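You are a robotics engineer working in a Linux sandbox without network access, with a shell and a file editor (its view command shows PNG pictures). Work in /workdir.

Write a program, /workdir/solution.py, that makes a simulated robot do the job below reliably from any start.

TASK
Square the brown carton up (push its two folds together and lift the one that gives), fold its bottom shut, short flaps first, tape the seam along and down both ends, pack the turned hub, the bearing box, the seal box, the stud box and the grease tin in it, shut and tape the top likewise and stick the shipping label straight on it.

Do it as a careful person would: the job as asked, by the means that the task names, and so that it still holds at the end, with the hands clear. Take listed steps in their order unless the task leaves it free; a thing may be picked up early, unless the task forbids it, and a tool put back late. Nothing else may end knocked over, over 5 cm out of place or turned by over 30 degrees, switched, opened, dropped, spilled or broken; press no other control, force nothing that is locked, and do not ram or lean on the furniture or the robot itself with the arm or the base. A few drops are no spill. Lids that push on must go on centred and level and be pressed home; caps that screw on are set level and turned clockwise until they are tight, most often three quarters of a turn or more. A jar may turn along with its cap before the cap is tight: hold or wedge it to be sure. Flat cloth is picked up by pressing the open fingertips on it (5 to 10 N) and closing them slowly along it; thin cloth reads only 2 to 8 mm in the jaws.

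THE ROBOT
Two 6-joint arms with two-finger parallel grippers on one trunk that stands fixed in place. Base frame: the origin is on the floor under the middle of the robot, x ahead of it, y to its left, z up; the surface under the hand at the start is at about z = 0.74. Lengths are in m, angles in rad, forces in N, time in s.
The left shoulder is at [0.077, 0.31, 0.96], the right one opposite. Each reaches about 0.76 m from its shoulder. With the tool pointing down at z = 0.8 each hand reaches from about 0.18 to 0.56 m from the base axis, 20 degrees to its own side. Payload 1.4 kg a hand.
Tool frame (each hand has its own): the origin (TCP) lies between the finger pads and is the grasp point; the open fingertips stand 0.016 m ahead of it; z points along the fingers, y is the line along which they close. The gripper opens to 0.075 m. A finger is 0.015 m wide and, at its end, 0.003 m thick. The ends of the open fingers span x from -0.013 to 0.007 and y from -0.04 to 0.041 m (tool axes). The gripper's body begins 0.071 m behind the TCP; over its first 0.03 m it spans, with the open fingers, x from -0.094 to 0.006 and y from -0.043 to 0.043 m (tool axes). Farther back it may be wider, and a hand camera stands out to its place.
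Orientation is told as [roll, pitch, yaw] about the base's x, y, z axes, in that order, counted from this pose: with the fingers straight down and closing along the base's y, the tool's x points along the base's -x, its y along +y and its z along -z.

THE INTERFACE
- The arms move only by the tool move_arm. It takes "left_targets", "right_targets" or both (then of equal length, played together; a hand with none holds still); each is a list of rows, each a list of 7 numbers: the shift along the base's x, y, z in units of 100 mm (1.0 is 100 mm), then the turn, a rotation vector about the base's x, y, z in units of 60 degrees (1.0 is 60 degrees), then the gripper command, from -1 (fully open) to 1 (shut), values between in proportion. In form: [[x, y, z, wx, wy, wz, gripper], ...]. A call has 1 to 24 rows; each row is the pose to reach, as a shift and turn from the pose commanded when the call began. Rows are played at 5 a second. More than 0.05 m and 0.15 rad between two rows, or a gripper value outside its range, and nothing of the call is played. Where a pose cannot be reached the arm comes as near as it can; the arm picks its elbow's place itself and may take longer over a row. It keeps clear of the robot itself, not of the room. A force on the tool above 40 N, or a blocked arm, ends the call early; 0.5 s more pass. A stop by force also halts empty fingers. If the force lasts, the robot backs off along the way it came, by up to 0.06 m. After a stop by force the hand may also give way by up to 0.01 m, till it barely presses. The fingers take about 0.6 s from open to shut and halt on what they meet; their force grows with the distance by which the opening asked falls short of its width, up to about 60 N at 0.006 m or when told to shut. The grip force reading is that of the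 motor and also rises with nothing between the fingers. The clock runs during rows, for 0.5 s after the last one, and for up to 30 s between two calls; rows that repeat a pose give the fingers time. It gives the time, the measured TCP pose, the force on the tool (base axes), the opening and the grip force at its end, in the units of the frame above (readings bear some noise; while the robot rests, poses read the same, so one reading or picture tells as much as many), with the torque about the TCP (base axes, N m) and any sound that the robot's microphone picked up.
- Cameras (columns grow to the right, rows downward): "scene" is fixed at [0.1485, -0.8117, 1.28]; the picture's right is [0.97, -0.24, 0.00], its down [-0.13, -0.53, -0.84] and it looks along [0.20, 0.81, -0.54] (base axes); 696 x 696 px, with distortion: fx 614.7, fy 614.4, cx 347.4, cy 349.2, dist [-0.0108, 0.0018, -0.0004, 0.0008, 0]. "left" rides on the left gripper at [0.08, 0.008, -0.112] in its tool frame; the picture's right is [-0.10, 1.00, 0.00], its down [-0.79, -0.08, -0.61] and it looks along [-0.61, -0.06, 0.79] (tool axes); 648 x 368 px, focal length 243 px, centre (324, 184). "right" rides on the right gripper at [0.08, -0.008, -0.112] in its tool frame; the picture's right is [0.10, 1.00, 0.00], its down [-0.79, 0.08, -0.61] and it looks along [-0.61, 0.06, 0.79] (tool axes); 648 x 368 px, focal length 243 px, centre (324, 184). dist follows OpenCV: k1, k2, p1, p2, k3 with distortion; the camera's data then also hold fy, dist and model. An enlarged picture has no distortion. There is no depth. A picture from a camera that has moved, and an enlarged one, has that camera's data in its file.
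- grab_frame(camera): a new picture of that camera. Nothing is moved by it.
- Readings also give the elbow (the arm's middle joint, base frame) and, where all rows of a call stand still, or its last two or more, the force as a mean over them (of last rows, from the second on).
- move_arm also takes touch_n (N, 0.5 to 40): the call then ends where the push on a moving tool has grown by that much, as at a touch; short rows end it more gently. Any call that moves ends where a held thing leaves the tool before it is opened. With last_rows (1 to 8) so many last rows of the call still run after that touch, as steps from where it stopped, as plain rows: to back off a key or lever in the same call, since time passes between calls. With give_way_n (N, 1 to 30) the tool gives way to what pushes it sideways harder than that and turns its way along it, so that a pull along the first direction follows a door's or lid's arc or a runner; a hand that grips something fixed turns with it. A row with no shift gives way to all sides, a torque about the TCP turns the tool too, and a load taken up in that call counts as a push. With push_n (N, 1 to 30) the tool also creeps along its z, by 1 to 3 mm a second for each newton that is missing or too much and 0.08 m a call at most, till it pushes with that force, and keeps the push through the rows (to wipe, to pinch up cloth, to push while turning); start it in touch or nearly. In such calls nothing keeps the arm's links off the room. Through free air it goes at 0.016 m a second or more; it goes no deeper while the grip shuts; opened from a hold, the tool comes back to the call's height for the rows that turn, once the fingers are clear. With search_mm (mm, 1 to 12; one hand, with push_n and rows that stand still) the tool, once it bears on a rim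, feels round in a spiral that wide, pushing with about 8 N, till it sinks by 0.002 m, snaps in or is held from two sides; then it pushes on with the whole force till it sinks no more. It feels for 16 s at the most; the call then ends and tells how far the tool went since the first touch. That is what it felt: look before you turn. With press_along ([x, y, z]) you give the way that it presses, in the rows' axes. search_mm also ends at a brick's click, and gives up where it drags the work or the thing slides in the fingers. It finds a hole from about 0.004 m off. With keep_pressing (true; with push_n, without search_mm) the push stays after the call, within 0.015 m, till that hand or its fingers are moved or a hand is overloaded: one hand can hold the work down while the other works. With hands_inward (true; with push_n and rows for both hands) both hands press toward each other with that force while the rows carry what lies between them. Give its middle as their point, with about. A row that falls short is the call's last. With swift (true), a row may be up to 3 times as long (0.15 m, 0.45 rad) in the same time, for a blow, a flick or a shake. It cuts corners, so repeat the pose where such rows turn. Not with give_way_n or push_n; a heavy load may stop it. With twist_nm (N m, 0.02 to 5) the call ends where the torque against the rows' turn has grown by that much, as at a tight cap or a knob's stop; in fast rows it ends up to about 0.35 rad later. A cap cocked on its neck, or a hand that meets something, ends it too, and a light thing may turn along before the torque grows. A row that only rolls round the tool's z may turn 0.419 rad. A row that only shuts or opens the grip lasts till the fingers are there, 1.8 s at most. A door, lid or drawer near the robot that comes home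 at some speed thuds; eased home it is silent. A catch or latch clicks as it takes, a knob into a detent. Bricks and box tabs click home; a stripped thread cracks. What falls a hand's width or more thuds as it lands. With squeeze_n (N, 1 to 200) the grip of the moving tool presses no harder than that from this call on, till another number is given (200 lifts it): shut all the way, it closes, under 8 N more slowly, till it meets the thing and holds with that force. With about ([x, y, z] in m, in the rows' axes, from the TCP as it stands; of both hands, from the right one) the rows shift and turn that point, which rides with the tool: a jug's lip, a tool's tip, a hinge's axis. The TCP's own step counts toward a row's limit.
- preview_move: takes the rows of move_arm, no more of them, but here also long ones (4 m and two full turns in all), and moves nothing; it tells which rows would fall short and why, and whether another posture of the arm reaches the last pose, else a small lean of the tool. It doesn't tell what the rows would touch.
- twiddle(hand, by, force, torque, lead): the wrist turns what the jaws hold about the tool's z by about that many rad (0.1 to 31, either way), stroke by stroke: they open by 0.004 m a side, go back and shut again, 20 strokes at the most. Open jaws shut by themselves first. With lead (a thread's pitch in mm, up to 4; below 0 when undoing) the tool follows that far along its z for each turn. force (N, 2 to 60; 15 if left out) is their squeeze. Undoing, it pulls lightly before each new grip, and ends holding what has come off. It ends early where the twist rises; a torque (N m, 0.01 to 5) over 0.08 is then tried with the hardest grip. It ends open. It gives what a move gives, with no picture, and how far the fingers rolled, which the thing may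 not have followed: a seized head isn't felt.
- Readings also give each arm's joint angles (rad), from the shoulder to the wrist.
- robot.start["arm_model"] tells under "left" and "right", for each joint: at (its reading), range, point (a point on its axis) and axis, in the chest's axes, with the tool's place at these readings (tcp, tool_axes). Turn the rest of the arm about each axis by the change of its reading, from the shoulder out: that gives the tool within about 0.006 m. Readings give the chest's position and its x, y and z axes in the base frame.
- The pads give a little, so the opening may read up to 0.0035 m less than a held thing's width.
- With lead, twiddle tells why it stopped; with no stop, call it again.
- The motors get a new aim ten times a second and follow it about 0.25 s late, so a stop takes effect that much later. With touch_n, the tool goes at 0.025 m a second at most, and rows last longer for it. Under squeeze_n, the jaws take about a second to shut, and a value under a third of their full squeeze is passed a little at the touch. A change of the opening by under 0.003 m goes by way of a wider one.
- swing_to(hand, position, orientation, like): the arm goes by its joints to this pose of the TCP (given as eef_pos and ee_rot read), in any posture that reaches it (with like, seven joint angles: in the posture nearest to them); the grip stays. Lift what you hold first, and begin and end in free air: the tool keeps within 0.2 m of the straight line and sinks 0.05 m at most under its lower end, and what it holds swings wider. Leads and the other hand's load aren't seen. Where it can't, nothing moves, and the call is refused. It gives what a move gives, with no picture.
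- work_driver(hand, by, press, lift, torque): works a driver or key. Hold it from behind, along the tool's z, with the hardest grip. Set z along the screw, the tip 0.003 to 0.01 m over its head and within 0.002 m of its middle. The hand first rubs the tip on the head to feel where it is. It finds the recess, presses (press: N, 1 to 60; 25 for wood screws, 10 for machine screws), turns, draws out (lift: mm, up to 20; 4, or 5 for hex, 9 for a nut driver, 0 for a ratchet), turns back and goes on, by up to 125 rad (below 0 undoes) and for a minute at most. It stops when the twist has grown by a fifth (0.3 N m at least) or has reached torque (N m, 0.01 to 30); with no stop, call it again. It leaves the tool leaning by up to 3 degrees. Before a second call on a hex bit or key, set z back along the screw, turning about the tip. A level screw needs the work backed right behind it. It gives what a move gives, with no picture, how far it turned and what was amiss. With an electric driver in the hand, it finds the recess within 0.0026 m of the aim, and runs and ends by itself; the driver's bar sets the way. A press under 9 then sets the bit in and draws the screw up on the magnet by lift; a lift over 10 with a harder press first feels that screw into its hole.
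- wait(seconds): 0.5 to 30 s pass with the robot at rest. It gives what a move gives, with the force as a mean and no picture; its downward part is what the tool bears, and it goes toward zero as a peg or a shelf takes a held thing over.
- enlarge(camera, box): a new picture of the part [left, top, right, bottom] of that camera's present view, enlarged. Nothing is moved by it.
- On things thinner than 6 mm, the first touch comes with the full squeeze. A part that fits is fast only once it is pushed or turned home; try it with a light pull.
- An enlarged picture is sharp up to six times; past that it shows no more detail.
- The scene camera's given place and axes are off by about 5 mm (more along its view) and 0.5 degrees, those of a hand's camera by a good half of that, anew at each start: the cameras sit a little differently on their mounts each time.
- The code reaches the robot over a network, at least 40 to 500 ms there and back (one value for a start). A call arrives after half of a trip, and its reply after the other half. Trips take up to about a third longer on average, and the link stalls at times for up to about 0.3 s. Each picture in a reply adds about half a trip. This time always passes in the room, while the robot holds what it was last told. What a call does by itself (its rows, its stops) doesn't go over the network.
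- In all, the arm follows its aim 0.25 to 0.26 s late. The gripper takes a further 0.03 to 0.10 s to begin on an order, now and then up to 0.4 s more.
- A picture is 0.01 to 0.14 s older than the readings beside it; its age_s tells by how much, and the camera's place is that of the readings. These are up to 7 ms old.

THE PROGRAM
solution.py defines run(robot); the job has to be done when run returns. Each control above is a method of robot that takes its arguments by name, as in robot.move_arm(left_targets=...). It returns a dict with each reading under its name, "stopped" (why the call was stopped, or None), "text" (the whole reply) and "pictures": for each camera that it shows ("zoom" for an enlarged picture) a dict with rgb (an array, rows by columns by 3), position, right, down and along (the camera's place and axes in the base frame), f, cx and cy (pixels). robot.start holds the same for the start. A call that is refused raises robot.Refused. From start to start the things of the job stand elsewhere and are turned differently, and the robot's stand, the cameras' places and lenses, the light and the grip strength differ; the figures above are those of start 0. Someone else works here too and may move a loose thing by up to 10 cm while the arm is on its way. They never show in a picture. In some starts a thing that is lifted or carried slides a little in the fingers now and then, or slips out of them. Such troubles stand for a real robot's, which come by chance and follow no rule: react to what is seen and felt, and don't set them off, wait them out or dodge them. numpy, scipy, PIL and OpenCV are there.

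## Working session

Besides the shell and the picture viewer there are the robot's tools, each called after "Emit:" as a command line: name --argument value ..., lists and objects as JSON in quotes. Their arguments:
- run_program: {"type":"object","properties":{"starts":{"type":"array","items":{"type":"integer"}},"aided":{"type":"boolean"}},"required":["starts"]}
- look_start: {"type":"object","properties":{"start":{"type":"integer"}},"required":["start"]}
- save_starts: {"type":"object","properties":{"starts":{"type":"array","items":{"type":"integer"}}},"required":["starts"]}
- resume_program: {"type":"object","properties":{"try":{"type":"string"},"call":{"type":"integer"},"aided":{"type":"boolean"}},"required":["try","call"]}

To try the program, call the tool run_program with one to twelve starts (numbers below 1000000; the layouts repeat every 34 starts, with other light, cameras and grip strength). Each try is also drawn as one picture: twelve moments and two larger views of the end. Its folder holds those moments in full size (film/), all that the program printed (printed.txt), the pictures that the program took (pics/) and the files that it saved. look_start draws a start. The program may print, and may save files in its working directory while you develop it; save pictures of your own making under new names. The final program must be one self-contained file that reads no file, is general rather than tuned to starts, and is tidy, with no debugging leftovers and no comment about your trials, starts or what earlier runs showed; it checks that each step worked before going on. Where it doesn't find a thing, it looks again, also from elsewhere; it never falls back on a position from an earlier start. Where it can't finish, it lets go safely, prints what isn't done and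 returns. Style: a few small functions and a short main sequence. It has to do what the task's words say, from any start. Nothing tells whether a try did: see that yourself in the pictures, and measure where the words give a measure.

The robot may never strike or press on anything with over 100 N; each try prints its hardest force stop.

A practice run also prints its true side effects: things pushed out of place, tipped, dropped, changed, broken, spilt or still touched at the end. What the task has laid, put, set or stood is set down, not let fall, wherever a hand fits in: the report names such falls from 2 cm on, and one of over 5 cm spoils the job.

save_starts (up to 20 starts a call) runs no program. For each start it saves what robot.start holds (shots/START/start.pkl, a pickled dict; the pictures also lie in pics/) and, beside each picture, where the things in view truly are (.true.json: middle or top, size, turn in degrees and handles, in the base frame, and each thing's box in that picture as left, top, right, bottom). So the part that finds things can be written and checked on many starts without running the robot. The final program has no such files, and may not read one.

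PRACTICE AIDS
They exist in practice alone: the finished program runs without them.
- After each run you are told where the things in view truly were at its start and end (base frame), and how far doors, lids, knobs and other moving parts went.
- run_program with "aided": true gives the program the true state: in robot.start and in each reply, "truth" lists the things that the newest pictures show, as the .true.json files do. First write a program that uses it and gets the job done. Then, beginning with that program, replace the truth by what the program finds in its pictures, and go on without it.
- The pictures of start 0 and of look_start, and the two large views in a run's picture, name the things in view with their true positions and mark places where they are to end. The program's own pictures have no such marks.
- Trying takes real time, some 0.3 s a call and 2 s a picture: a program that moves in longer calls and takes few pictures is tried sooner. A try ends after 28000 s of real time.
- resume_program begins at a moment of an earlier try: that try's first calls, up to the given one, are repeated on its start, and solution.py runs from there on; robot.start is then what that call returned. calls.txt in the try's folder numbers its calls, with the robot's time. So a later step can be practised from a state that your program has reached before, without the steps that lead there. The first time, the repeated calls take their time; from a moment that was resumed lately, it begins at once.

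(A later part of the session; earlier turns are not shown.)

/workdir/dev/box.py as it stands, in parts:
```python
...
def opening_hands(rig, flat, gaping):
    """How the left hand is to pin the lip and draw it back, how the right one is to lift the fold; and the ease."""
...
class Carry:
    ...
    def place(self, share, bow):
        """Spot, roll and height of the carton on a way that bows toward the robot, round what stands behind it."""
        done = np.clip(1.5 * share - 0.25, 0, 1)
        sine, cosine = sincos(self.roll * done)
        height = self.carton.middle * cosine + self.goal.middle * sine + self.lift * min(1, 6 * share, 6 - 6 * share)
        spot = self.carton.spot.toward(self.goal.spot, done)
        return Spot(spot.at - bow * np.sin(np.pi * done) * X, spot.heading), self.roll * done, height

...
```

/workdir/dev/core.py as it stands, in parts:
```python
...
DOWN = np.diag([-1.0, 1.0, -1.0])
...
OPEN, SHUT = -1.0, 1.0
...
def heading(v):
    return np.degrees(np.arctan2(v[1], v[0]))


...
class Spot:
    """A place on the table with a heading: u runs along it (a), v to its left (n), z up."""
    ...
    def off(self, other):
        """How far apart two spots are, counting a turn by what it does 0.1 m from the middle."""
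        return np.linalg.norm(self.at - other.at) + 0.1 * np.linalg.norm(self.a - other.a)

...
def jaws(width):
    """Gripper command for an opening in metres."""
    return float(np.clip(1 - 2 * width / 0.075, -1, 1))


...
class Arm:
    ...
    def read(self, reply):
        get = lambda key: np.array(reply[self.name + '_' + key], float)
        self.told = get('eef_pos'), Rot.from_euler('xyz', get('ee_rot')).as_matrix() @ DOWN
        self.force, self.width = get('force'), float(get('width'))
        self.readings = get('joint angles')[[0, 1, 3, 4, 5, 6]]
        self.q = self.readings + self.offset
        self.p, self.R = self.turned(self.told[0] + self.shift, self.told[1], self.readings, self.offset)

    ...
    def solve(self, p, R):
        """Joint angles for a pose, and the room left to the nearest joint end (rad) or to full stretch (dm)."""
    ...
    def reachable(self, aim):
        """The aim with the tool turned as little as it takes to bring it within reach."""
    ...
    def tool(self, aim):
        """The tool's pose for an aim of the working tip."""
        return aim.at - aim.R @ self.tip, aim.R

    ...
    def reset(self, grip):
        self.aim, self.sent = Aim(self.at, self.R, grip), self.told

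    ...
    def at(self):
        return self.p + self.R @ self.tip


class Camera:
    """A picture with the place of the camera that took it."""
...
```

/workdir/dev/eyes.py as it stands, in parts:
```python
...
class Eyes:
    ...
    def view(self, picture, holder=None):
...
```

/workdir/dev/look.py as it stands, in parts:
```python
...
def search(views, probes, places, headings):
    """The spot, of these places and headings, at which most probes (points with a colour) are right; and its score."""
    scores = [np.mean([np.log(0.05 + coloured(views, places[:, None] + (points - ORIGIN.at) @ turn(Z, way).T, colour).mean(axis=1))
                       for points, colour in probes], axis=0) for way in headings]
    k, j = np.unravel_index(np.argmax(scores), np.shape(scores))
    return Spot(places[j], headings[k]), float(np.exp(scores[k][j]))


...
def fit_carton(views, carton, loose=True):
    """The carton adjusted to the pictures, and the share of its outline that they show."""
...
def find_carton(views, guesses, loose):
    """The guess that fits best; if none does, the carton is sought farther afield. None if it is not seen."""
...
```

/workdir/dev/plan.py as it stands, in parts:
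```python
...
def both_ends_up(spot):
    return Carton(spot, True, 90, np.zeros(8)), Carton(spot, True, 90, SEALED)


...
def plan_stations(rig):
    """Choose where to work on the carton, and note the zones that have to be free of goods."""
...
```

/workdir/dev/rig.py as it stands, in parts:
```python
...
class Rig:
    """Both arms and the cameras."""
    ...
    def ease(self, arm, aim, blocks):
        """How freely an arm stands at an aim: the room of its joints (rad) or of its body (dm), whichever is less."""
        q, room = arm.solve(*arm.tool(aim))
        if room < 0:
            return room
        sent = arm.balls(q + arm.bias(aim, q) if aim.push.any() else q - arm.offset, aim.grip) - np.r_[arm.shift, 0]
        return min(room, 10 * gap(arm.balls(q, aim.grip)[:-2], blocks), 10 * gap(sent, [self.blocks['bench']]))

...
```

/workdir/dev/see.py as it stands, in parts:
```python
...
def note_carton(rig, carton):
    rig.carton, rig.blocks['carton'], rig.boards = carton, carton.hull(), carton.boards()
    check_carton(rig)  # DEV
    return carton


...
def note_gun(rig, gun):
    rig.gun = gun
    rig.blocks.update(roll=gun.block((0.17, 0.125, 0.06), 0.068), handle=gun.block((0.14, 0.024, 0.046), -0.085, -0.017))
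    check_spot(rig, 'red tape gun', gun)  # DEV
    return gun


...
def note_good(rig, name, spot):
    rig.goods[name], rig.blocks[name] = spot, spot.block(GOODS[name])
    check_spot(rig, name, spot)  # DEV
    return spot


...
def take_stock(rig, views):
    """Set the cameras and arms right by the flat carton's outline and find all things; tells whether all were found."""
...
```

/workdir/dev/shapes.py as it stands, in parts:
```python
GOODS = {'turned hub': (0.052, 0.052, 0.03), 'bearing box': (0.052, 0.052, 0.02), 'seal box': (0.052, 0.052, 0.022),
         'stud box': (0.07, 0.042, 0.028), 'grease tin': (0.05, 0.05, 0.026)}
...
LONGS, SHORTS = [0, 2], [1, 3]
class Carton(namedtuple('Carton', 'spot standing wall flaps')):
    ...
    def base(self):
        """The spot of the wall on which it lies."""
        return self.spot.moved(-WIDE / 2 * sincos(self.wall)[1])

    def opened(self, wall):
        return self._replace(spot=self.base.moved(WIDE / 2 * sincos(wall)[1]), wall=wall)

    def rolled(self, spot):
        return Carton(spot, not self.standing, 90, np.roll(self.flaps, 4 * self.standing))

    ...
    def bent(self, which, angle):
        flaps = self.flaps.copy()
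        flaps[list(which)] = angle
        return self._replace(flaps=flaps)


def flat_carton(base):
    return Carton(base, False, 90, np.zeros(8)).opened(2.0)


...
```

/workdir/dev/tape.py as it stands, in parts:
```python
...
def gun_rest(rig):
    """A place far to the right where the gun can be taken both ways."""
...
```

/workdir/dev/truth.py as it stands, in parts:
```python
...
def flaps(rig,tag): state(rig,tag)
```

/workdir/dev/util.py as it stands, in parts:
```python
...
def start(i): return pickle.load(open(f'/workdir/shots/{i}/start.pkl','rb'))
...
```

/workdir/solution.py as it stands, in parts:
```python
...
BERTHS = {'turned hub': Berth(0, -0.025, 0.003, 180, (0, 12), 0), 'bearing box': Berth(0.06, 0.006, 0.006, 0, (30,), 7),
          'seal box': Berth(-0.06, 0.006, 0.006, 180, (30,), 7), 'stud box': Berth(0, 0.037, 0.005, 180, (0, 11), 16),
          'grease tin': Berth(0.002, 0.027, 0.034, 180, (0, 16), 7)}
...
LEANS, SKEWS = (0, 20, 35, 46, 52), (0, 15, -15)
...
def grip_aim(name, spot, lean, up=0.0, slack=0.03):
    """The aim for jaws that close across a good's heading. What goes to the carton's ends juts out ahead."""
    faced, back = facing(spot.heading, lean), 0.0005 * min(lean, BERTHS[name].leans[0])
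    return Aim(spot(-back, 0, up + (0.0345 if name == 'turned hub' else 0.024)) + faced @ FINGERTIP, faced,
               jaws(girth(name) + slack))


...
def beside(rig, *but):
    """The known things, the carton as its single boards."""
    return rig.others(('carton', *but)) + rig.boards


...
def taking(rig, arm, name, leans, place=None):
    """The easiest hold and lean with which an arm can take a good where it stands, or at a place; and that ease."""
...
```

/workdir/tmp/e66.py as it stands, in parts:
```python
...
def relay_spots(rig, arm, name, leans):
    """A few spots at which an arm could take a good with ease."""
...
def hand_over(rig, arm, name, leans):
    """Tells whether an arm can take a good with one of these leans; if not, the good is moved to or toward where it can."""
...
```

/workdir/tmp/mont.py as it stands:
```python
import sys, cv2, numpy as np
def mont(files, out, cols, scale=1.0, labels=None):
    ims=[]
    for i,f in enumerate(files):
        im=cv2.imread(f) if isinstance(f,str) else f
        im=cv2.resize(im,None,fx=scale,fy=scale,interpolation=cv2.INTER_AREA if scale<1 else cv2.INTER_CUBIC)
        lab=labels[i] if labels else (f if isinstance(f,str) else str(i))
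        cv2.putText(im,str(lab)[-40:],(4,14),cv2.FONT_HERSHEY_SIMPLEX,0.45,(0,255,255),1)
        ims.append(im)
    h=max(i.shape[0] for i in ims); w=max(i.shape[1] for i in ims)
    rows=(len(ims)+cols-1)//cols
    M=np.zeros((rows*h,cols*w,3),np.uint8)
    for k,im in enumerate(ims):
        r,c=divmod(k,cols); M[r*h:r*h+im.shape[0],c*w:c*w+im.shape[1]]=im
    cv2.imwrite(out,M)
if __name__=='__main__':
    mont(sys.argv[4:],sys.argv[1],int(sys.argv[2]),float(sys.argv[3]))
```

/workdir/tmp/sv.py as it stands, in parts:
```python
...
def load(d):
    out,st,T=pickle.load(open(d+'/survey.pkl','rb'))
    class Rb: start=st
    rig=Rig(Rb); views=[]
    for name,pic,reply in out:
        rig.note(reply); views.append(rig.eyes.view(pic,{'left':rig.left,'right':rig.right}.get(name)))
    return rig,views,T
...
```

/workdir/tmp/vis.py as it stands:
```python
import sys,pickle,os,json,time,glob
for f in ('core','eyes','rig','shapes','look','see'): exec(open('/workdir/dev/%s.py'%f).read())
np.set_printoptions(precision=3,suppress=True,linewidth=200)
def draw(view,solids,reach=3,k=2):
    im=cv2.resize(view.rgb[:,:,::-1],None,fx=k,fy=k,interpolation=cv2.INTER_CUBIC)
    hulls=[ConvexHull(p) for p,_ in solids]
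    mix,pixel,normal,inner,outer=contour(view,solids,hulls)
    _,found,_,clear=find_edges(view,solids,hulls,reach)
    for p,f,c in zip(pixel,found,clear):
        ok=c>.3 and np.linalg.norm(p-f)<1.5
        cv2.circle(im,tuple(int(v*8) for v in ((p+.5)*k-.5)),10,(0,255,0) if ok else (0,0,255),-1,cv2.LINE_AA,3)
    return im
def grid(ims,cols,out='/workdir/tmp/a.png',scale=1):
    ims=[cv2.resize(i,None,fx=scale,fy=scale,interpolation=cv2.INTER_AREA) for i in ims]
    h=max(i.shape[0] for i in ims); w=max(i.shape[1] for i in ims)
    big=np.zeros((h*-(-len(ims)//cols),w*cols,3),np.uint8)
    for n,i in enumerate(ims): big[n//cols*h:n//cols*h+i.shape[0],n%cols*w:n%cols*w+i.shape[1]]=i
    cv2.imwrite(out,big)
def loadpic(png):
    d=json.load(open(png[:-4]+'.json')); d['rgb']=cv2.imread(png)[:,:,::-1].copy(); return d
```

View /workdir/tmp/m.png

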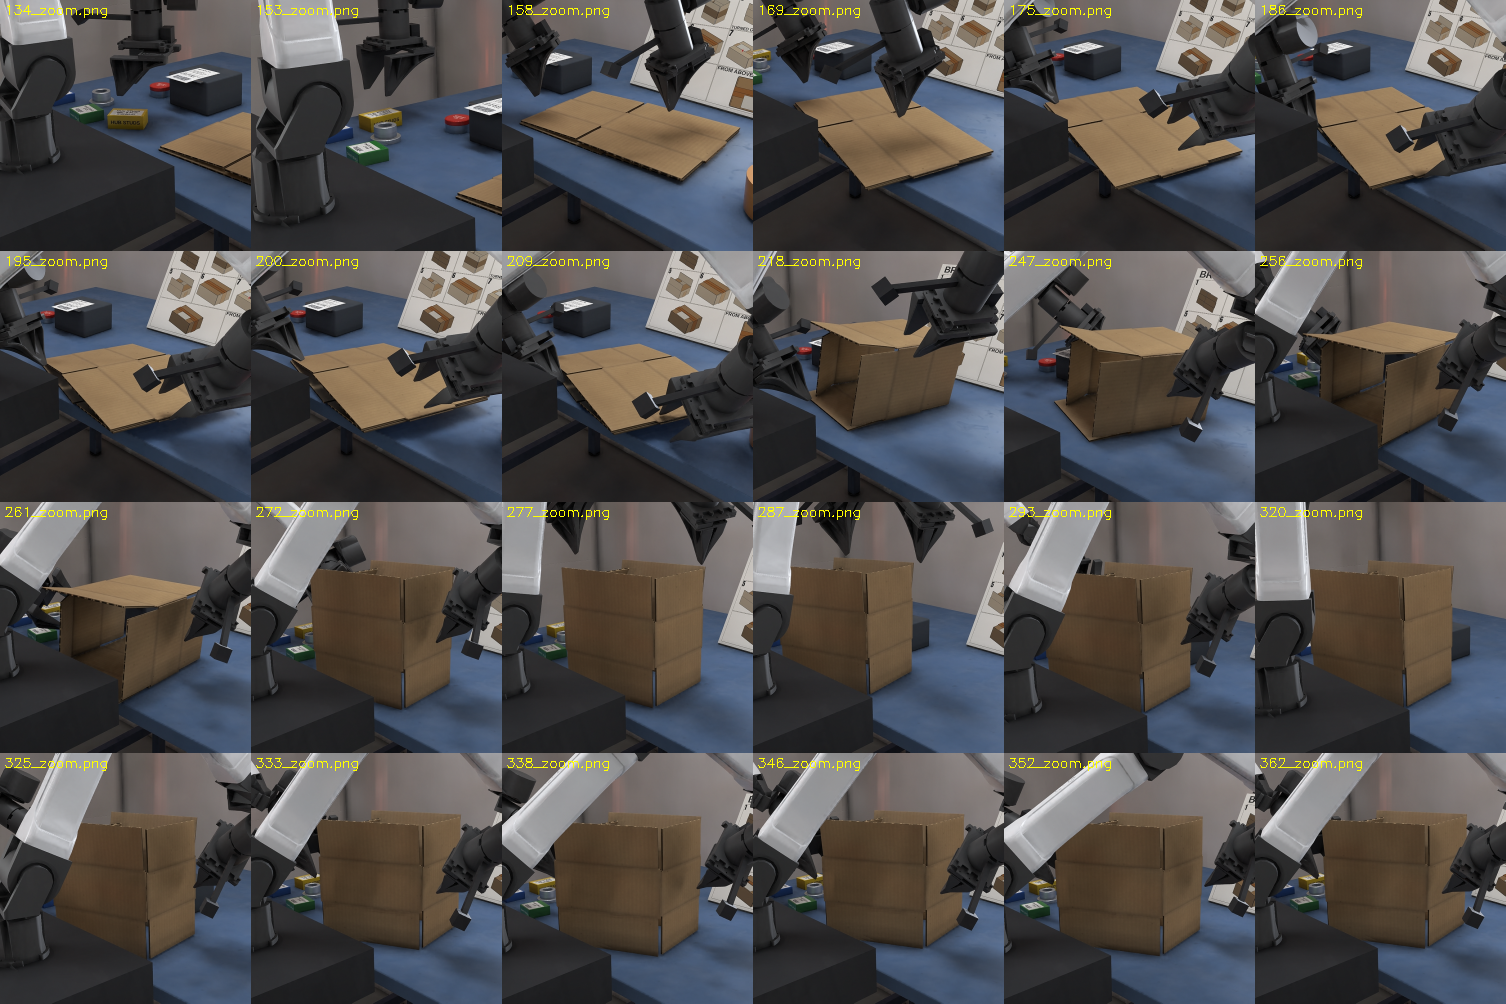

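```bash
cd /workdir/runs/075_start344/pics; python3 /workdir/tmp/mont.py /workdir/tmp/m.png 4 0.6 219_left.png 220_right.png 273_left.png 274_right.png 278_left.png 279_right.png 288_left.png 289_right.png 298_left.png 299_right.png 308_right.png 307_left.png 339_left.png 340_right.png 363_left.png 364_right.png; sed -n '178,216p;241,256p' ../calls.txt | cut -d' ' -f1,2,4 | tr '\n' ';'; cd /workdir; cat tmp/f40.py; cat tmp/rv.py
```

```text
178 272.7 enlarge;179 273.0 grab_frame;180 273.4 grab_frame;181 280.0 move_arm;182 283.9 move_arm;183 289.7 wait;184 294.5 move_arm;185 297.9 move_arm;186 298.1 enlarge;187 298.5 grab_frame;188 298.8 grab_frame;189 307.2 move_arm;190 309.2 move_arm;191 312.1 move_arm;192 312.3 grab_frame;193 312.7 grab_frame;194 316.8 move_arm;195 319.1 move_arm;196 319.4 grab_frame;197 319.7 grab_frame;198 323.6 move_arm;199 326.8 move_arm;200 327.0 grab_frame;201 327.4 grab_frame;202 329.9 move_arm;203 332.5 move_arm;204 332.8 grab_frame;205 333.2 grab_frame;206 336.9 move_arm;207 338.4 move_arm;208 338.6 grab_frame;209 339.0 grab_frame;210 339.4 grab_frame;211 345.9 move_arm;212 349.3 move_arm;213 349.5 enlarge;214 349.9 grab_frame;215 350.2 grab_frame;216 352.9 move_arm;241 399.9 enlarge;242 400.2 grab_frame;243 400.6 grab_frame;244 402.4 move_arm;245 403.3 move_arm;246 408.9 move_arm;247 410.2 move_arm;248 417.0 wait;249 420.3 move_arm;250 420.6 enlarge;251 421.2 grab_frame;252 421.5 grab_frame;253 430.6 move_arm;254 433.8 move_arm;255 434.0 enlarge;256 434.3 grab_frame;import glob,re,numpy as np
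for f in sorted(glob.glob('runs/06[4-9]*/trace.txt')+glob.glob('runs/07*/trace.txt')):
    L=open(f).read().split('\n')
    for i,l in enumerate(L):
        m=re.match(r'hook (\S+) pin (\S+) (\S+) (\S+) (\S+)',l)
        if not m: continue
        seg=[]
        for k in L[i+1:]:
            if k.startswith('hook') or k.startswith('====='): break
            seg.append(k)
        looks=[re.match(r'## \d+ (\S+),(\S+),(\S+) w(\S+)',k) for k in seg if k.startswith('## ')]
        looks=[[float(x) for x in k.groups()] for k in looks if k]
        if not looks or looks[0][3]<=5: continue
        lh=[j for j,k in enumerate(seg) if k.startswith('lip height')]
        last=[k for k in seg[:lh[0] if lh else None] if k.startswith('L t') and re.search(r' c\d{2,3}/[12]\d',k)]
        a,b=looks[0],looks[1] if len(looks)>1 else looks[0]
        h=np.radians(a[2]); n=np.array([-np.sin(h),np.cos(h)])
        print(f[5:17],'lean',m[2],'hd',m[3],'dr',m[4],'| w',a[3],'->',b[3],'moved %.0f turn %.0f'%(1000*(np.array(b[:2])-a[:2])@n,b[2]-a[2]),'end w',looks[-1][3],'|',re.sub(r'L t\d+ at \S+ ','',last[-1])[:48] if last else '', 'BLK' if any('blocked' in k for k in seg) else '')
exec(open('/workdir/tmp/vis.py').read())
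log=lambda *a:print(*a)
def records(d):
    out=[]; f=open(d+'/views.pkl','rb')
    while True:
        try: out.append(pickle.load(f))
        except EOFError: return out
def rebuild(d,nums):
    class Rb: start=pickle.load(open(d+'/start.pkl','rb'))
    rig=Rig(Rb); views=[]
    for name,pic,holder,reply,errors,held,c,T in records(d):
        if int(name.split('_')[0]) not in nums: continue
        rig.eyes.errors=0*errors; rig.eyes.learn(errors,[]); rig.note(reply)
        for a,h in zip(rig.arms,held): a.held=h
        pic=dict(pic,rgb=cv2.imread('%s/pics/%s.png'%(d,name))[:,:,::-1].copy())
        views.append(rig.eyes.view(pic,{'left':rig.left,'right':rig.right}.get(holder)))
        carton=c and Carton(Spot(c[0],c[1]),*c[2:])
    return rig,views,carton,T
```

View /workdir/tmp/m.png

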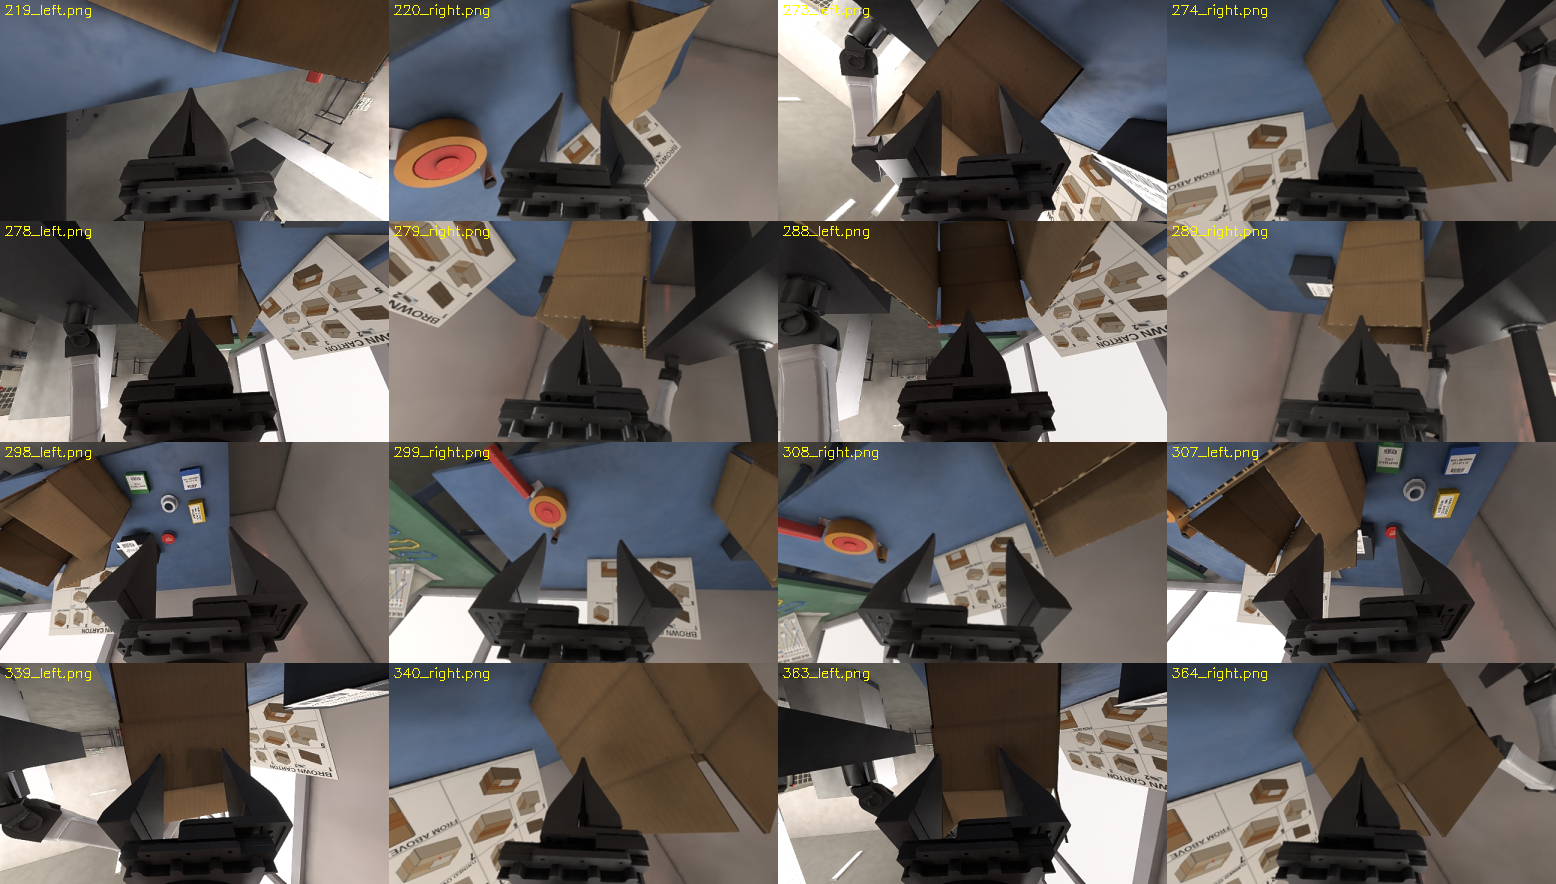

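```bash
cd /workdir/runs/075_start351/pics; python3 /workdir/tmp/mont.py /workdir/tmp/m.png 4 0.55 $(ls *_left.png | tail -24 | head -8); grep -n "" ../calls.txt | sed -n '520,550p' | cut -d' ' -f2,4 | tr '\n' ';'; cd ../../075_start343/pics; python3 /workdir/tmp/mont.py /workdir/tmp/m2.png 3 0.8 481_left.png 523_left.png 526_left.png 530_left.png 539_left.png 543_left.png; cd /workdir; cat tmp/f13.py
```

```text
872.4 move_arm;873.4 move_arm;875.0 move_arm;876.7 move_arm;877.0 enlarge;877.4 grab_frame;878.9 move_arm;879.2 enlarge;879.5 grab_frame;881.2 move_arm;882.1 move_arm;883.3 move_arm;885.2 move_arm;886.6 move_arm;892.4 move_arm;895.1 move_arm;896.3 move_arm;897.3 move_arm;898.5 move_arm;899.6 move_arm;900.6 move_arm;902.1 move_arm;903.7 move_arm;909.5 move_arm;912.4 move_arm;913.6 move_arm;914.5 move_arm;915.6 move_arm;916.6 move_arm;918.1 move_arm;919.1 move_arm;exec(open('/workdir/tmp/rv.py').read())
exec(open('/workdir/dev/tape.py').read())
import re,glob
for d in sorted(glob.glob('runs/06[0-9]_*')):
    try: recs=records(d)
    except Exception: continue
    t=open(d+'/trace.txt').read(); out=[]; last=None
    for r in recs:
        if r[2]=='right' and len(r[5][1])==0 and 0.016<r[3]['right_width']<.03 and 'red tape gun' in r[-1]:
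            g=r[-1]['red tape gun']; F=Rot.from_euler('xyz',r[3]['right_ee_rot']).as_matrix()@DOWN; axes=F@REVERSED.R.T
            if np.linalg.norm(np.array(g['centre'])-r[3]['right_eef_pos'])>.12: continue
            v=(np.array(g['centre'])-g['handles'][0])@axes; out.append('%.0f'%-np.degrees(np.arctan2(v[2],v[0])))
            last=r[3]['right_gripper_force']
    slips=re.findall(r'^(\w) t(\d+) at (\S+) .*held thing left',t,re.M)
    lifts=len(re.findall(r'^grip sag',t,re.M))
    if out or slips: print(d[5:],'F',last,'lifts',lifts,' '.join(out),slips)
```

View /workdir/tmp/m.png

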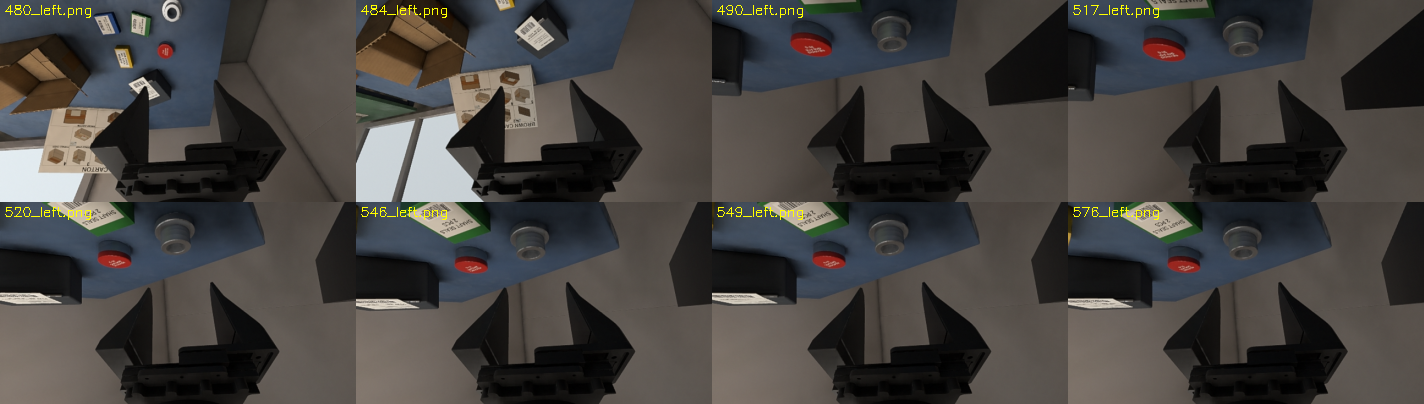

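View /workdir/tmp/m2.png

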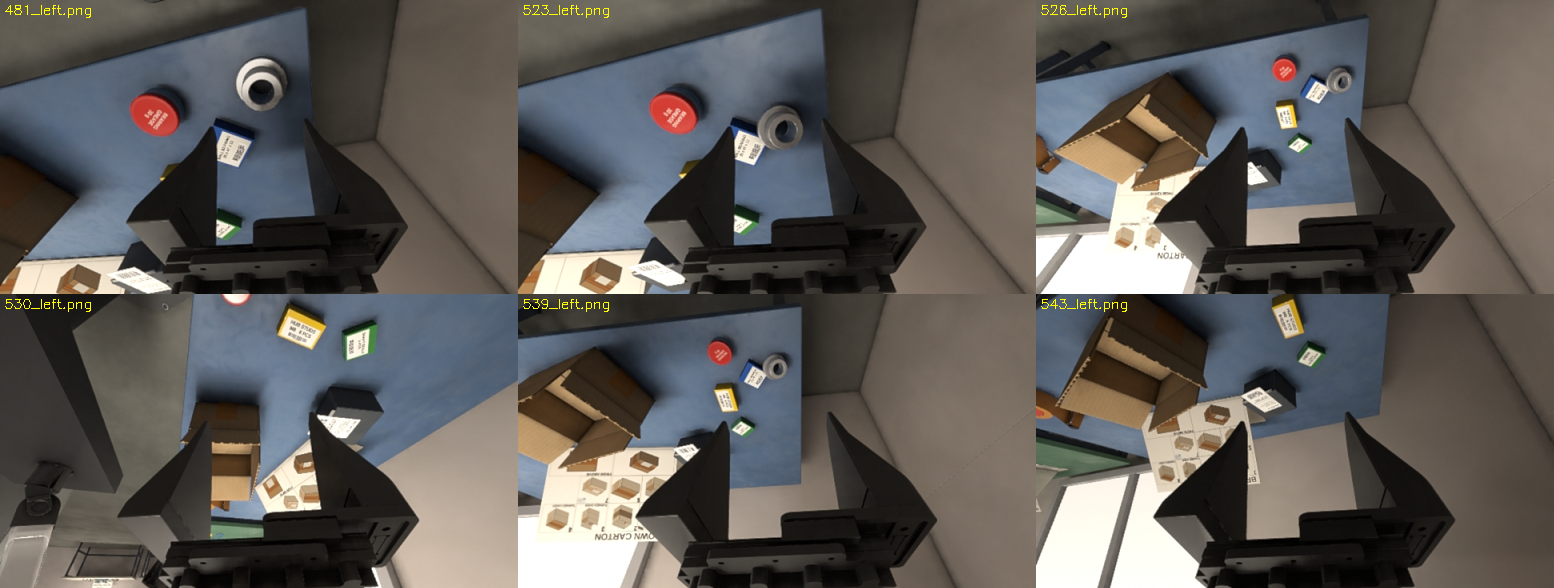

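Emit:
save_starts --starts '[343,344,351]'

```text
shots/343: start.pkl, pics/000_scene.true.json, pics/000_right.true.json, pics/000_left.true.json
shots/344: start.pkl, pics/000_scene.true.json, pics/000_right.true.json, pics/000_left.true.json
shots/351: start.pkl, pics/000_scene.true.json, pics/000_right.true.json, pics/000_left.true.json
```

```bash
cd /workdir; cat > tmp/rp.py <<'EOF'
# offline replay of the pictures of a final-build try
exec(open('/workdir/tmp/off.py').read())
log=lambda *a: print(*a) if a[0] in ('plan','table','hook','move','move slide','fold','carry') or VERB else None
VERB=False; shot=lambda *a:None; last_pic=lambda:''; in_box=lambda *a:''; TRUTH={}
class Try:
    def __init__(s,run,start):
        s.d='/workdir/runs/%s_start%d'%(run,start); s.st=pickle.load(open('/workdir/shots/%d/start.pkl'%start,'rb'))
        class Rb: start=s.st; Refused=KeyError
        s.rig=rig=Rig(Rb); s.mount={}
        for a in rig.arms:
            c=Camera(s.st['pictures'][a.name]); p,R=a.told; s.mount[a.name]=((c.at-p)@R,R.T@c.R)
        s.names=sorted(os.path.basename(f)[:-4] for f in glob.glob(s.d+'/pics/*.png'))
        s.names.sort(key=lambda n:int(n.split('_')[0]))
    def pic(s,n):
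        j=json.load(open('%s/pics/%s.json'%(s.d,n))) if os.path.exists('%s/pics/%s.json'%(s.d,n)) else {}
        if n.endswith('scene'): j={**s.st['pictures']['scene'],**j}
        return {**j,'rgb':cv2.imread('%s/pics/%s.png'%(s.d,n))[:,:,::-1].copy()}
    def pose(s,n,width=.075):
        a=getattr(s.rig,n.split('_')[1]); c=Camera(s.pic(n)); t,M=s.mount[a.name]; R=c.R@M.T; p=c.at-R@t
        q=a.solve(p+a.shift,R)[0]
        a.read({a.name+'_'+k:v for k,v in {'eef_pos':p,'ee_rot':Rot.from_matrix(R@DOWN).as_euler('xyz'),'force':np.zeros(3),'width':width,'joint angles':np.insert(q,2,0)}.items()})
        a.reset(jaws(width)); return a
    def views(s,lo,hi,width=.075):
        ns=[n for n in s.names if lo<=int(n.split('_')[0])<=hi]; out=[]
        for k,n in enumerate(ns):
            for m in ns[k:k+(3 if n.endswith('zoom') else 2 if n.endswith('left') else 1)]:
                if m.endswith(('left','right')): s.pose(m,width)
            out.append(s.rig.eyes.view(s.pic(n),getattr(s.rig,n.split('_')[1],None)))
        return out
    def survey(s):
        rig=s.rig; first=[rig.eyes.view(s.st['pictures'][n],a) for n,a in (('scene',None),('left',rig.left),('right',rig.right))]
        hi=[int(n.split('_')[0]) for n in s.names if n.endswith('scene') and not n.startswith('000')][0]
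        note=rig.note; rig.note=lambda r:None
        ok=take_stock(rig,first+s.views(1,hi)); rig.note=note
        return ok
def fake(rig):
    def play(aims,**o):
        for a,v in aims.items():
            a.aim=a.reachable(v[-1]); a.p,a.R=a.tool(a.aim); a.q=a.solve(a.p,a.R)[0]
    rig.play=play
def pose_str(a): 
    z=a.R[:,2]; return '%s at %s lean %.0f head %.0f'%(a.name,a.at.round(3),np.degrees(np.arccos(-z[2])),heading(z))
EOF
cat > tmp/r351.py <<'EOF'
exec(open('/workdir/tmp/rp.py').read())
T=Try('075',351); rig=T.rig; print(T.survey(),{k:v.at[:2].round(3) for k,v in rig.goods.items()},rig.eyes.errors[:9])
rig.gun_rest=gun_rest(rig); note_gun(rig,rig.gun_rest); plan_stations(rig); rig.zones=[]
for n in ('490_left','517_left','520_left','546_left','549_left','698_left','704_left'): print(n,pose_str(T.pose(n)))
note_good(rig,'bearing box',Spot((.317,.106),1)); note_good(rig,'turned hub',Spot((.314,.292),0))
note_carton(rig,both_ends_up(Spot((.414,-.162),-86))[1].bent(SHORTS,-45))
L,R=rig.arms; name='turned hub'
for lean in LEANS: s,l,e=taking(rig,L,name,[lean]); print(lean,s.heading,e)
sp=relay_spots(rig,R,name,BERTHS[name].leans); print([s.at[:2].round(2) for s in sp])
take_good=lambda rig,arm,name,spot,lean: print('take',spot.at,spot.heading,lean)
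def set_down(rig,arm,place):
    print('place',place.at,place.heading)
    for lean in LEANS:
        aim=grip_aim(name,place,lean,0,0)._replace(grip=SHUT); print(lean,rig.ease(L,aim,beside(rig,name)))
    global PLACE; PLACE=place
hand_over(rig,R,name,BERTHS[name].leans)
EOF
OMP_NUM_THREADS=1 python3 tmp/r351.py & 
cat > tmp/r344.py <<'EOF'
exec(open('/workdir/tmp/rp.py').read())
T=Try('075',344); rig=T.rig; print(T.survey(),rig.carton.base.at,rig.eyes.errors[:9])
rig.gun_rest=gun_rest(rig); note_gun(rig,rig.gun_rest); plan_stations(rig)
for k in GOODS: rig.blocks.pop(k)
c=flat_carton(rig.opening); note_carton(rig,c)
for lo,w in ((169,2),(175,2),(186,2),(195,12),(200,12),(209,12),(218,75)):
    v=T.views(lo,lo+2,0.0); c,q=max((fit_carton(v,c.opened(x)) for x in {w,2,12}),key=lambda f:f[1]); note_carton(rig,c)
    print(lo,c.base.at[:2].round(3),round(c.spot.heading),'w%.0f q%.2f'%(c.wall,q),pose_str(rig.left),'|',pose_str(rig.right))
    if lo in (169,195): h=opening_hands(rig,c.base,lo==195); print('   drawn',h[1],'ease',h[3],'lip',c.base(.018,-.102))
EOF
OMP_NUM_THREADS=1 python3 tmp/r344.py > tmp/o344.txt; wait; cat tmp/o344.txt
```

```text
table [ 0.222 -0.86 ] [0.686 0.45 ]
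True {'stud box': array([0.424, 0.113]), 'seal box': array([0.33 , 0.198]), 'bearing box': array([0.308, 0.056]), 'grease tin': array([0.414, 0.256]), 'turned hub': array([0.301, 0.29 ])} [-0.007  0.008  0.003  0.046 -0.029  0.029  0.001  0.003  0.   ]
plan 0.43,-0.17,-90 | 0.41,-0.17,-85 | 0.40,-0.20,-50 |
490_left left at [0.298 0.263 0.836] lean 46 head 72
517_left left at [0.296 0.267 0.828] lean 45 head 73
520_left left at [0.292 0.27  0.834] lean 46 head 54
546_left left at [0.289 0.268 0.829] lean 45 head 54
549_left left at [0.294 0.268 0.834] lean 46 head 53
698_left left at [0.273 0.245 0.925] lean 45 head 53
704_left left at [0.297 0.269 0.838] lean 46 head 51
0 0.0 0.1
20 0.0 0.1
35 60.0 0.1
46 60.0 0.1
52 60.0 0.1
[array([ 0.28, -0.28]), array([ 0.28, -0.3 ]), array([ 0.28, -0.32]), array([ 0.28, -0.34]), array([ 0.3 , -0.36]), array([ 0.28, -0.36]), array([ 0.3 , -0.38]), array([ 0.32, -0.38])]
move left turned hub 46 0.1
take [0.314 0.292 0.74 ] 60.0 46
place [ 0.28 -0.28  0.74] -64.81130124321237
0 -1.2777929378814383
20 -0.43696477480682006
35 0.17066437802116047
46 0.24058147464722093
52 0.21181939474316405
table [ 0.27 -0.95] [0.71 0.3 ]
True [ 0.477 -0.273  0.74 ] [-0.005  0.001  0.001 -0.019  0.022 -0.013  0.002  0.001  0.001]
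plan 0.41,-0.31,-110 | 0.37,-0.21,-85 | 0.40,-0.22,-50 |
169 [ 0.411 -0.293] -110 w2 q0.83 left at [ 0.353 -0.176  0.803] lean 32 head -57 | right at [ 0.347 -0.448  0.807] lean 22 head -23
   drawn 0 ease 0.03626188925318009 lip [ 0.309 -0.275  0.74 ]
175 [ 0.411 -0.294] -110 w2 q0.79 left at [ 0.281 -0.266  0.803] lean 25 head -75 | right at [ 0.294 -0.533  0.824] lean 38 head 64
186 [ 0.422 -0.299] -111 w2 q0.79 left at [ 0.298 -0.275  0.747] lean 23 head -76 | right at [ 0.293 -0.53   0.779] lean 38 head 65
195 [ 0.422 -0.299] -111 w11 q0.74 left at [ 0.278 -0.263  0.795] lean 23 head -76 | right at [ 0.3   -0.531  0.801] lean 39 head 65
   drawn 0 ease 0.023427226322437315 lip [ 0.32  -0.279  0.74 ]
200 [ 0.423 -0.299] -111 w10 q0.79 left at [ 0.291 -0.27   0.803] lean 38 head -75 | right at [ 0.302 -0.535  0.821] lean 39 head 64
209 [ 0.435 -0.305] -113 w9 q0.73 left at [ 0.316 -0.275  0.748] lean 36 head -77 | right at [ 0.302 -0.535  0.765] lean 38 head 64
218 [ 0.473 -0.27 ] -106 w84 q0.41 left at [ 0.293 -0.267  0.797] lean 38 head -76 | right at [ 0.337 -0.465  0.931] lean 38 head 63
```

```bash
cd /workdir; cat > tmp/f45.py <<'EOF'
import glob,re,numpy as np
for f in sorted(glob.glob('runs/06[6-9]*/trace.txt')+glob.glob('runs/07*/trace.txt')):
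    L=open(f).read().split('\n'); step=''; o=[]
    for i,l in enumerate(L):
        if l.startswith('====='):
            step=l.split()[1]
            if step in('stand','short','long'): o.append('|')
        if step in('square','stand','short'):
            m=re.match(r'## \d+ (\S+) w(\S+) \[(.*?)\](.*)',l)
            if m and int(m[2])>25:
                t=re.search(r' [lr]w=(\d+)',m[4]); o.append(m[2]+('(%s)'%t[1] if t else ''))
            if l.startswith('shot') and 'max' in l and step=='square':
                t=re.search(r' [lr]w=(\d+)',l); o.append('MAX'+(t[1] if t else ''))
            if l.startswith('carry'): o.append('c')
            if l.startswith('fold'): o.append('f')
    if o: print(f[5:17].replace('_start',':'),' '.join(o)[:130])
EOF
python3 tmp/f45.py | tail -52; cat > tmp/f46.py <<'EOF'
import glob,re,numpy as np
v=[]
for f in sorted(glob.glob('runs/06[0-9]*/trace.txt')+glob.glob('runs/07*/trace.txt')):
    L=open(f).read().split('\n'); mv=None
    for l in L:
        m=re.match(r'move (left|right) (\w+ \w+) (\d+)',l)
        if m: mv=m
        if l.startswith('shot'): mv=None
        m=re.match(r'down \[(.*)\]',l)
        if m and mv: v.append((float(m[1].split()[2]),mv[1],mv[3],f[5:17])); mv=None
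v.sort(); print(len(v),np.percentile([x[0] for x in v],[0,5,50,95,99]),v[-12:])
EOF
python3 tmp/f46.py
```

```text
067:208 MAX 81(80) | c 85(80) 71(68) c 70(68) 65 | c 64(64)
067:210 MAX 75(72) | c 73(72) 79(77) c 76(77) 87(88) c 90(88) 90(90) | f 90(90) 89(89) |
067:220 MAX 93(91) | c 92(91) 72(71) c 72(71) 76(74) c 76(74) 71(71) | c 73(71) 65(66) c 66(66) 65(66) c 65(66) 66(66) c 66(66) 65(66)
067:221 MAX 80(78) | c 80(78) 90(91) c 90(91) 91(92) | f 91(92) 88(89) |
067:230 MAX 77(78) | c 78(78) 72(72) c 73(72) 66(65) | c 66(65) 68(68) c 69(68) 90(90) f 89(90) 90(90) |
067:231 MAX135 72 | c 69(67) 70(66) c 69(66) 73(71) c 74(71) 64(64) | c 63(64) 67(68) c 67(68) 65(65) c 66(65) 64(65) c 64(65) 69(70)
067:233 MAX 83(82) | c 82(82) 89(90) | f 89(90) 89(90) |
067:234 MAX 79(76) | c 79(76) 91(92) | f 91(92) 91(91) |
067:235 MAX 82(79) | c 81(79) 90(90) | f 90(90) 89(89) |
067:236 MAX135 73(71) | c 74(71) 72(71) c 72(71) 68(68) | c 67(68) 89(89) f 88(89) 88(89) |
067:237 MAX 73(72) | c 74(72) 73(72) c 74(72) 89(89) | f 89(89) 88(88) |
068:238 MAX 90(91) | c 89(91) 91(91) | f 90(91) 88(90) |
068:240 MAX 91(90) | c 92(90) 94(90) c 92(90) 93(94) | f 93(94) 91(92) |
068:254 MAX 80(79) | c 81(79) 90(91) c 90(91) 91(92) | f 91(92) 90(91) |
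068:255 MAX 80(78) | c 80(78) 89(90) c 90(90) 91(92) | f 91(92) 90(91) |
068:262 MAX 74 | c 76(73) 90 c 90 93 | f 93(93) 90(90) |
068:264 MAX 82(78) | c 79(78) 90(92) c 90(92) 94(95) | f 94(95) 90(91) |
068:265 MAX 73 | c 74(70) 74(70) c 71(70) 98(98) | c 96(98) 91(91) f 89(91) 88(89) |
068:267 MAX 91(90) | c 90(90) 94(94) | f 93(94) 89(90) |
068:269 MAX 78(76) | c 77(76) 92(92) | f 92(92) 91(91) |
068:270 MAX 73(70) | c 72(70) 93(90) c 90(90) 97(98) | c 96(98) 90(90) f 89(90) 90(90) |
072:272 MAX 95(90) | c 93(90) 90(90) | f 89(90) 89(90) |
072:274 MAX 76(73) | c 76(73) 91(91) c 91(91) 98(98) | c 98(98) 88(89) f 88(89) 88(89) |
072:282 MAX 73 | c 76(71) 73(71) c 76(71) 91(92) | f 90(92) 89(90) |
072:284 MAX 72(71) | c 73(71) 96(95) | f 94(95) 91(92) |
072:288 MAX135 90(90) | c 91(90) 91(90) c 90(90) 91(92) | f 91(92) 90(91) |
072:289 MAX135 78(77) | c 77(77) 92(90) c 89(90) 91(92) | f 91(92) 91(91) |
072:290 93 | c 88(89) 89(89) c 92(89) 91(92) | f 91(92) 89(90) |
072:294 MAX 90(90) | c 90(90) 91 c 90(91) 102(105) c 93(91)
072:299 MAX 71(69) | c 69(67) 69(66) c 67(66) 91(91) c 91(91) 92(92) | f 91(92) 89(91) |
072:303 MAX 76(73) | c 76(73) 92(93) | f 92(93) 91(92) |
074:308 MAX 75 | c 76(72) 92(90) c 91(90) 89(90) | f 89(90) 88(89) |
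074:309 MAX135 75 | c 76(75) 89(90) c 90(90) 98(98) | c 99(98) 89(89) f 89(89) 88(89) |
074:310 95 | c 90(89) 93(89) c 93(89) 91(92) | f 91(92) 88(89) |
074:312 MAX 80(78) | c 82(78) 85(78) c 82(78) 92(90) c 92(90) 92(90) c 91(90) 96(97) | c 96(97) 89(90) f 88(90) 88(89) |
074:315 MAX 87(85) | c 88(85) 88(86) c 87(86) 89(90) | f 89(90) 87(88) |
074:325 MAX 72(70) | c 74(71) 74(71) c 74(71) 92(91) c 93(91) 91(92) | f 91(92) 90(91) |
074:326 MAX 82(81) | c 81(81) 92(90) c 92(90) 93(94) | f 92(94) 90(91) |
074:328 MAX 81(80) | c 80(80) 89(90) c 90(90) 90(91) | f 90(91) 89(90) |
074:329 MAX 77(75) | c 76(73) 77(73) c 76(73) 94(91) c 85(91) 93(90) | f 90(90) 91(89) |
074:330 MAX 72(70) | c 73(70) 91(90) c 92(90) 93(93) | f 93(93) 89(90) |
074:334 MAX 72 | c 72(70) 97(98) | c 97(98) 89(90) f 89(90) 89(89) |
350 [-3.774   -2.89515 -0.4125   2.31055  8.78448] [(3.039, 'left', '0', '064_start181'), (3.65, 'left', '52', '074_start308'), (3.764, 'left', '46', '069_start269'), (3.826, 'right', '46', '074_start334'), (3.986, 'left', '20', '064_start181'), (4.623, 'right', '20', '067_start210'), (5.405, 'left', '0', '068_start265'), (6.414, 'left', '0', '068_start270'), (11.062, 'left', '52', '065_start204'), (11.495, 'left', '52', '068_start264'), (12.294, 'left', '46', '064_start181'), (15.39, 'left', '35', '074_start328')]
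```

```bash
cd /workdir; cat >> tmp/r344.py <<'EOF'
print('----')
def show(n,c,q): print(n,c.spot.at[:2].round(3),round(c.spot.heading),'w%.0f q%.2f'%(c.wall,q),c.flaps[:4].round(),pose_str(rig.left),'|',pose_str(rig.right))
prev=rig.carton
v=T.views(221,246); VERB=True; c=find_carton(v,[prev.opened(w) for w in (75,45,15)],np.zeros(4,bool)); VERB=False; show(221,c,0); note_carton(rig,c)
for lo,guess in ((247,None),(256,'f'),(261,None),(272,'r'),(277,None),(287,'s'),(293,None),(320,None),(325,None),(333,None),(338,None),(346,None),(352,None),(362,None)):
    v=T.views(lo,lo+2,0.0); g=[rig.carton]
    if guess=='f': g=[rig.carton._replace(spot=rig.folding),rig.carton]
    if guess=='r': g=[rig.carton.rolled(rig.folding),rig.carton]
    if guess=='s': g=[rig.carton.bent(SHORTS,a) for a in (88,60,20,-10)]
    if lo>325: g=[rig.carton._replace(spot=rig.folding,wall=90),rig.carton] if lo in(333,346,362) else g
    loose=np.any([x.flaps[:4]!=rig.carton.flaps[:4] for x in g],axis=0)
    c=find_carton(v,g,loose)
    if c is None: print(lo,'none'); c=find_carton(T.views(lo+3,lo+24),g,loose) if lo==293 else rig.carton
    note_carton(rig,c); show(lo,c,fit_carton(v,c,False)[1])
EOF
OMP_NUM_THREADS=1 python3 tmp/r344.py | sed -n '/----/,$p'; cd runs/075_start344/pics;  python3 /workdir/tmp/mont.py /workdir/tmp/m.png 4 0.55 218_zoom.png 247_zoom.png 256_zoom.png 261_zoom.png 248_left.png 257_left.png 262_left.png 273_left.png
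```

```text
----
carton q 0.62
221 [ 0.484 -0.278] -112 w80 q0.00 [-3.  1.  1.  0.] left at [0.379 0.2   1.06 ] lean 30 head -15 | right at [ 0.36  -0.49   1.062] lean 30 head -32
247 [ 0.486 -0.27 ] -114 w84 q0.54 [-3.  0.  1.  0.] left at [ 0.538 -0.143  0.803] lean 50 head -53 | right at [ 0.433 -0.409  0.833] lean 60 head 66
256 [ 0.384 -0.203] -85 w89 q0.52 [-2. -1.  1.  0.] left at [ 0.356 -0.07   0.798] lean 49 head -53 | right at [ 0.384 -0.348  0.83 ] lean 60 head 67
261 [ 0.379 -0.204] -84 w88 q0.52 [-1. -2.  1.  0.] left at [ 0.371 -0.066  0.811] lean 67 head -57 | right at [ 0.402 -0.343  0.828] lean 50 head 80
272 none
272 [ 0.379 -0.204] -84 w88 q0.18 [-1. -2.  1.  0.] left at [ 0.347 -0.074  0.858] lean 65 head -111 | right at [ 0.393 -0.346  0.865] lean 50 head 80
277 none
277 [ 0.379 -0.204] -84 w88 q0.16 [-1. -2.  1.  0.] left at [ 0.354 -0.062  1.004] lean 35 head -84 | right at [ 0.392 -0.368  1.007] lean 35 head 65
287 none
287 [ 0.379 -0.204] -84 w88 q0.03 [-1. -2.  1.  0.] left at [ 0.365 -0.133  1.008] lean 35 head -76 | right at [ 0.406 -0.288  1.002] lean 34 head 79
293 noneTraceback (most recent call last):
  File "/workdir/tmp/r344.py", line 23, in <module>
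    note_carton(rig,c); show(lo,c,fit_carton(v,c,False)[1])
    ~~~~~~~~~~~^^^^^^^
  File "<string>", line 39, in note_carton
AttributeError: 'NoneType' object has no attribute 'hull'
```

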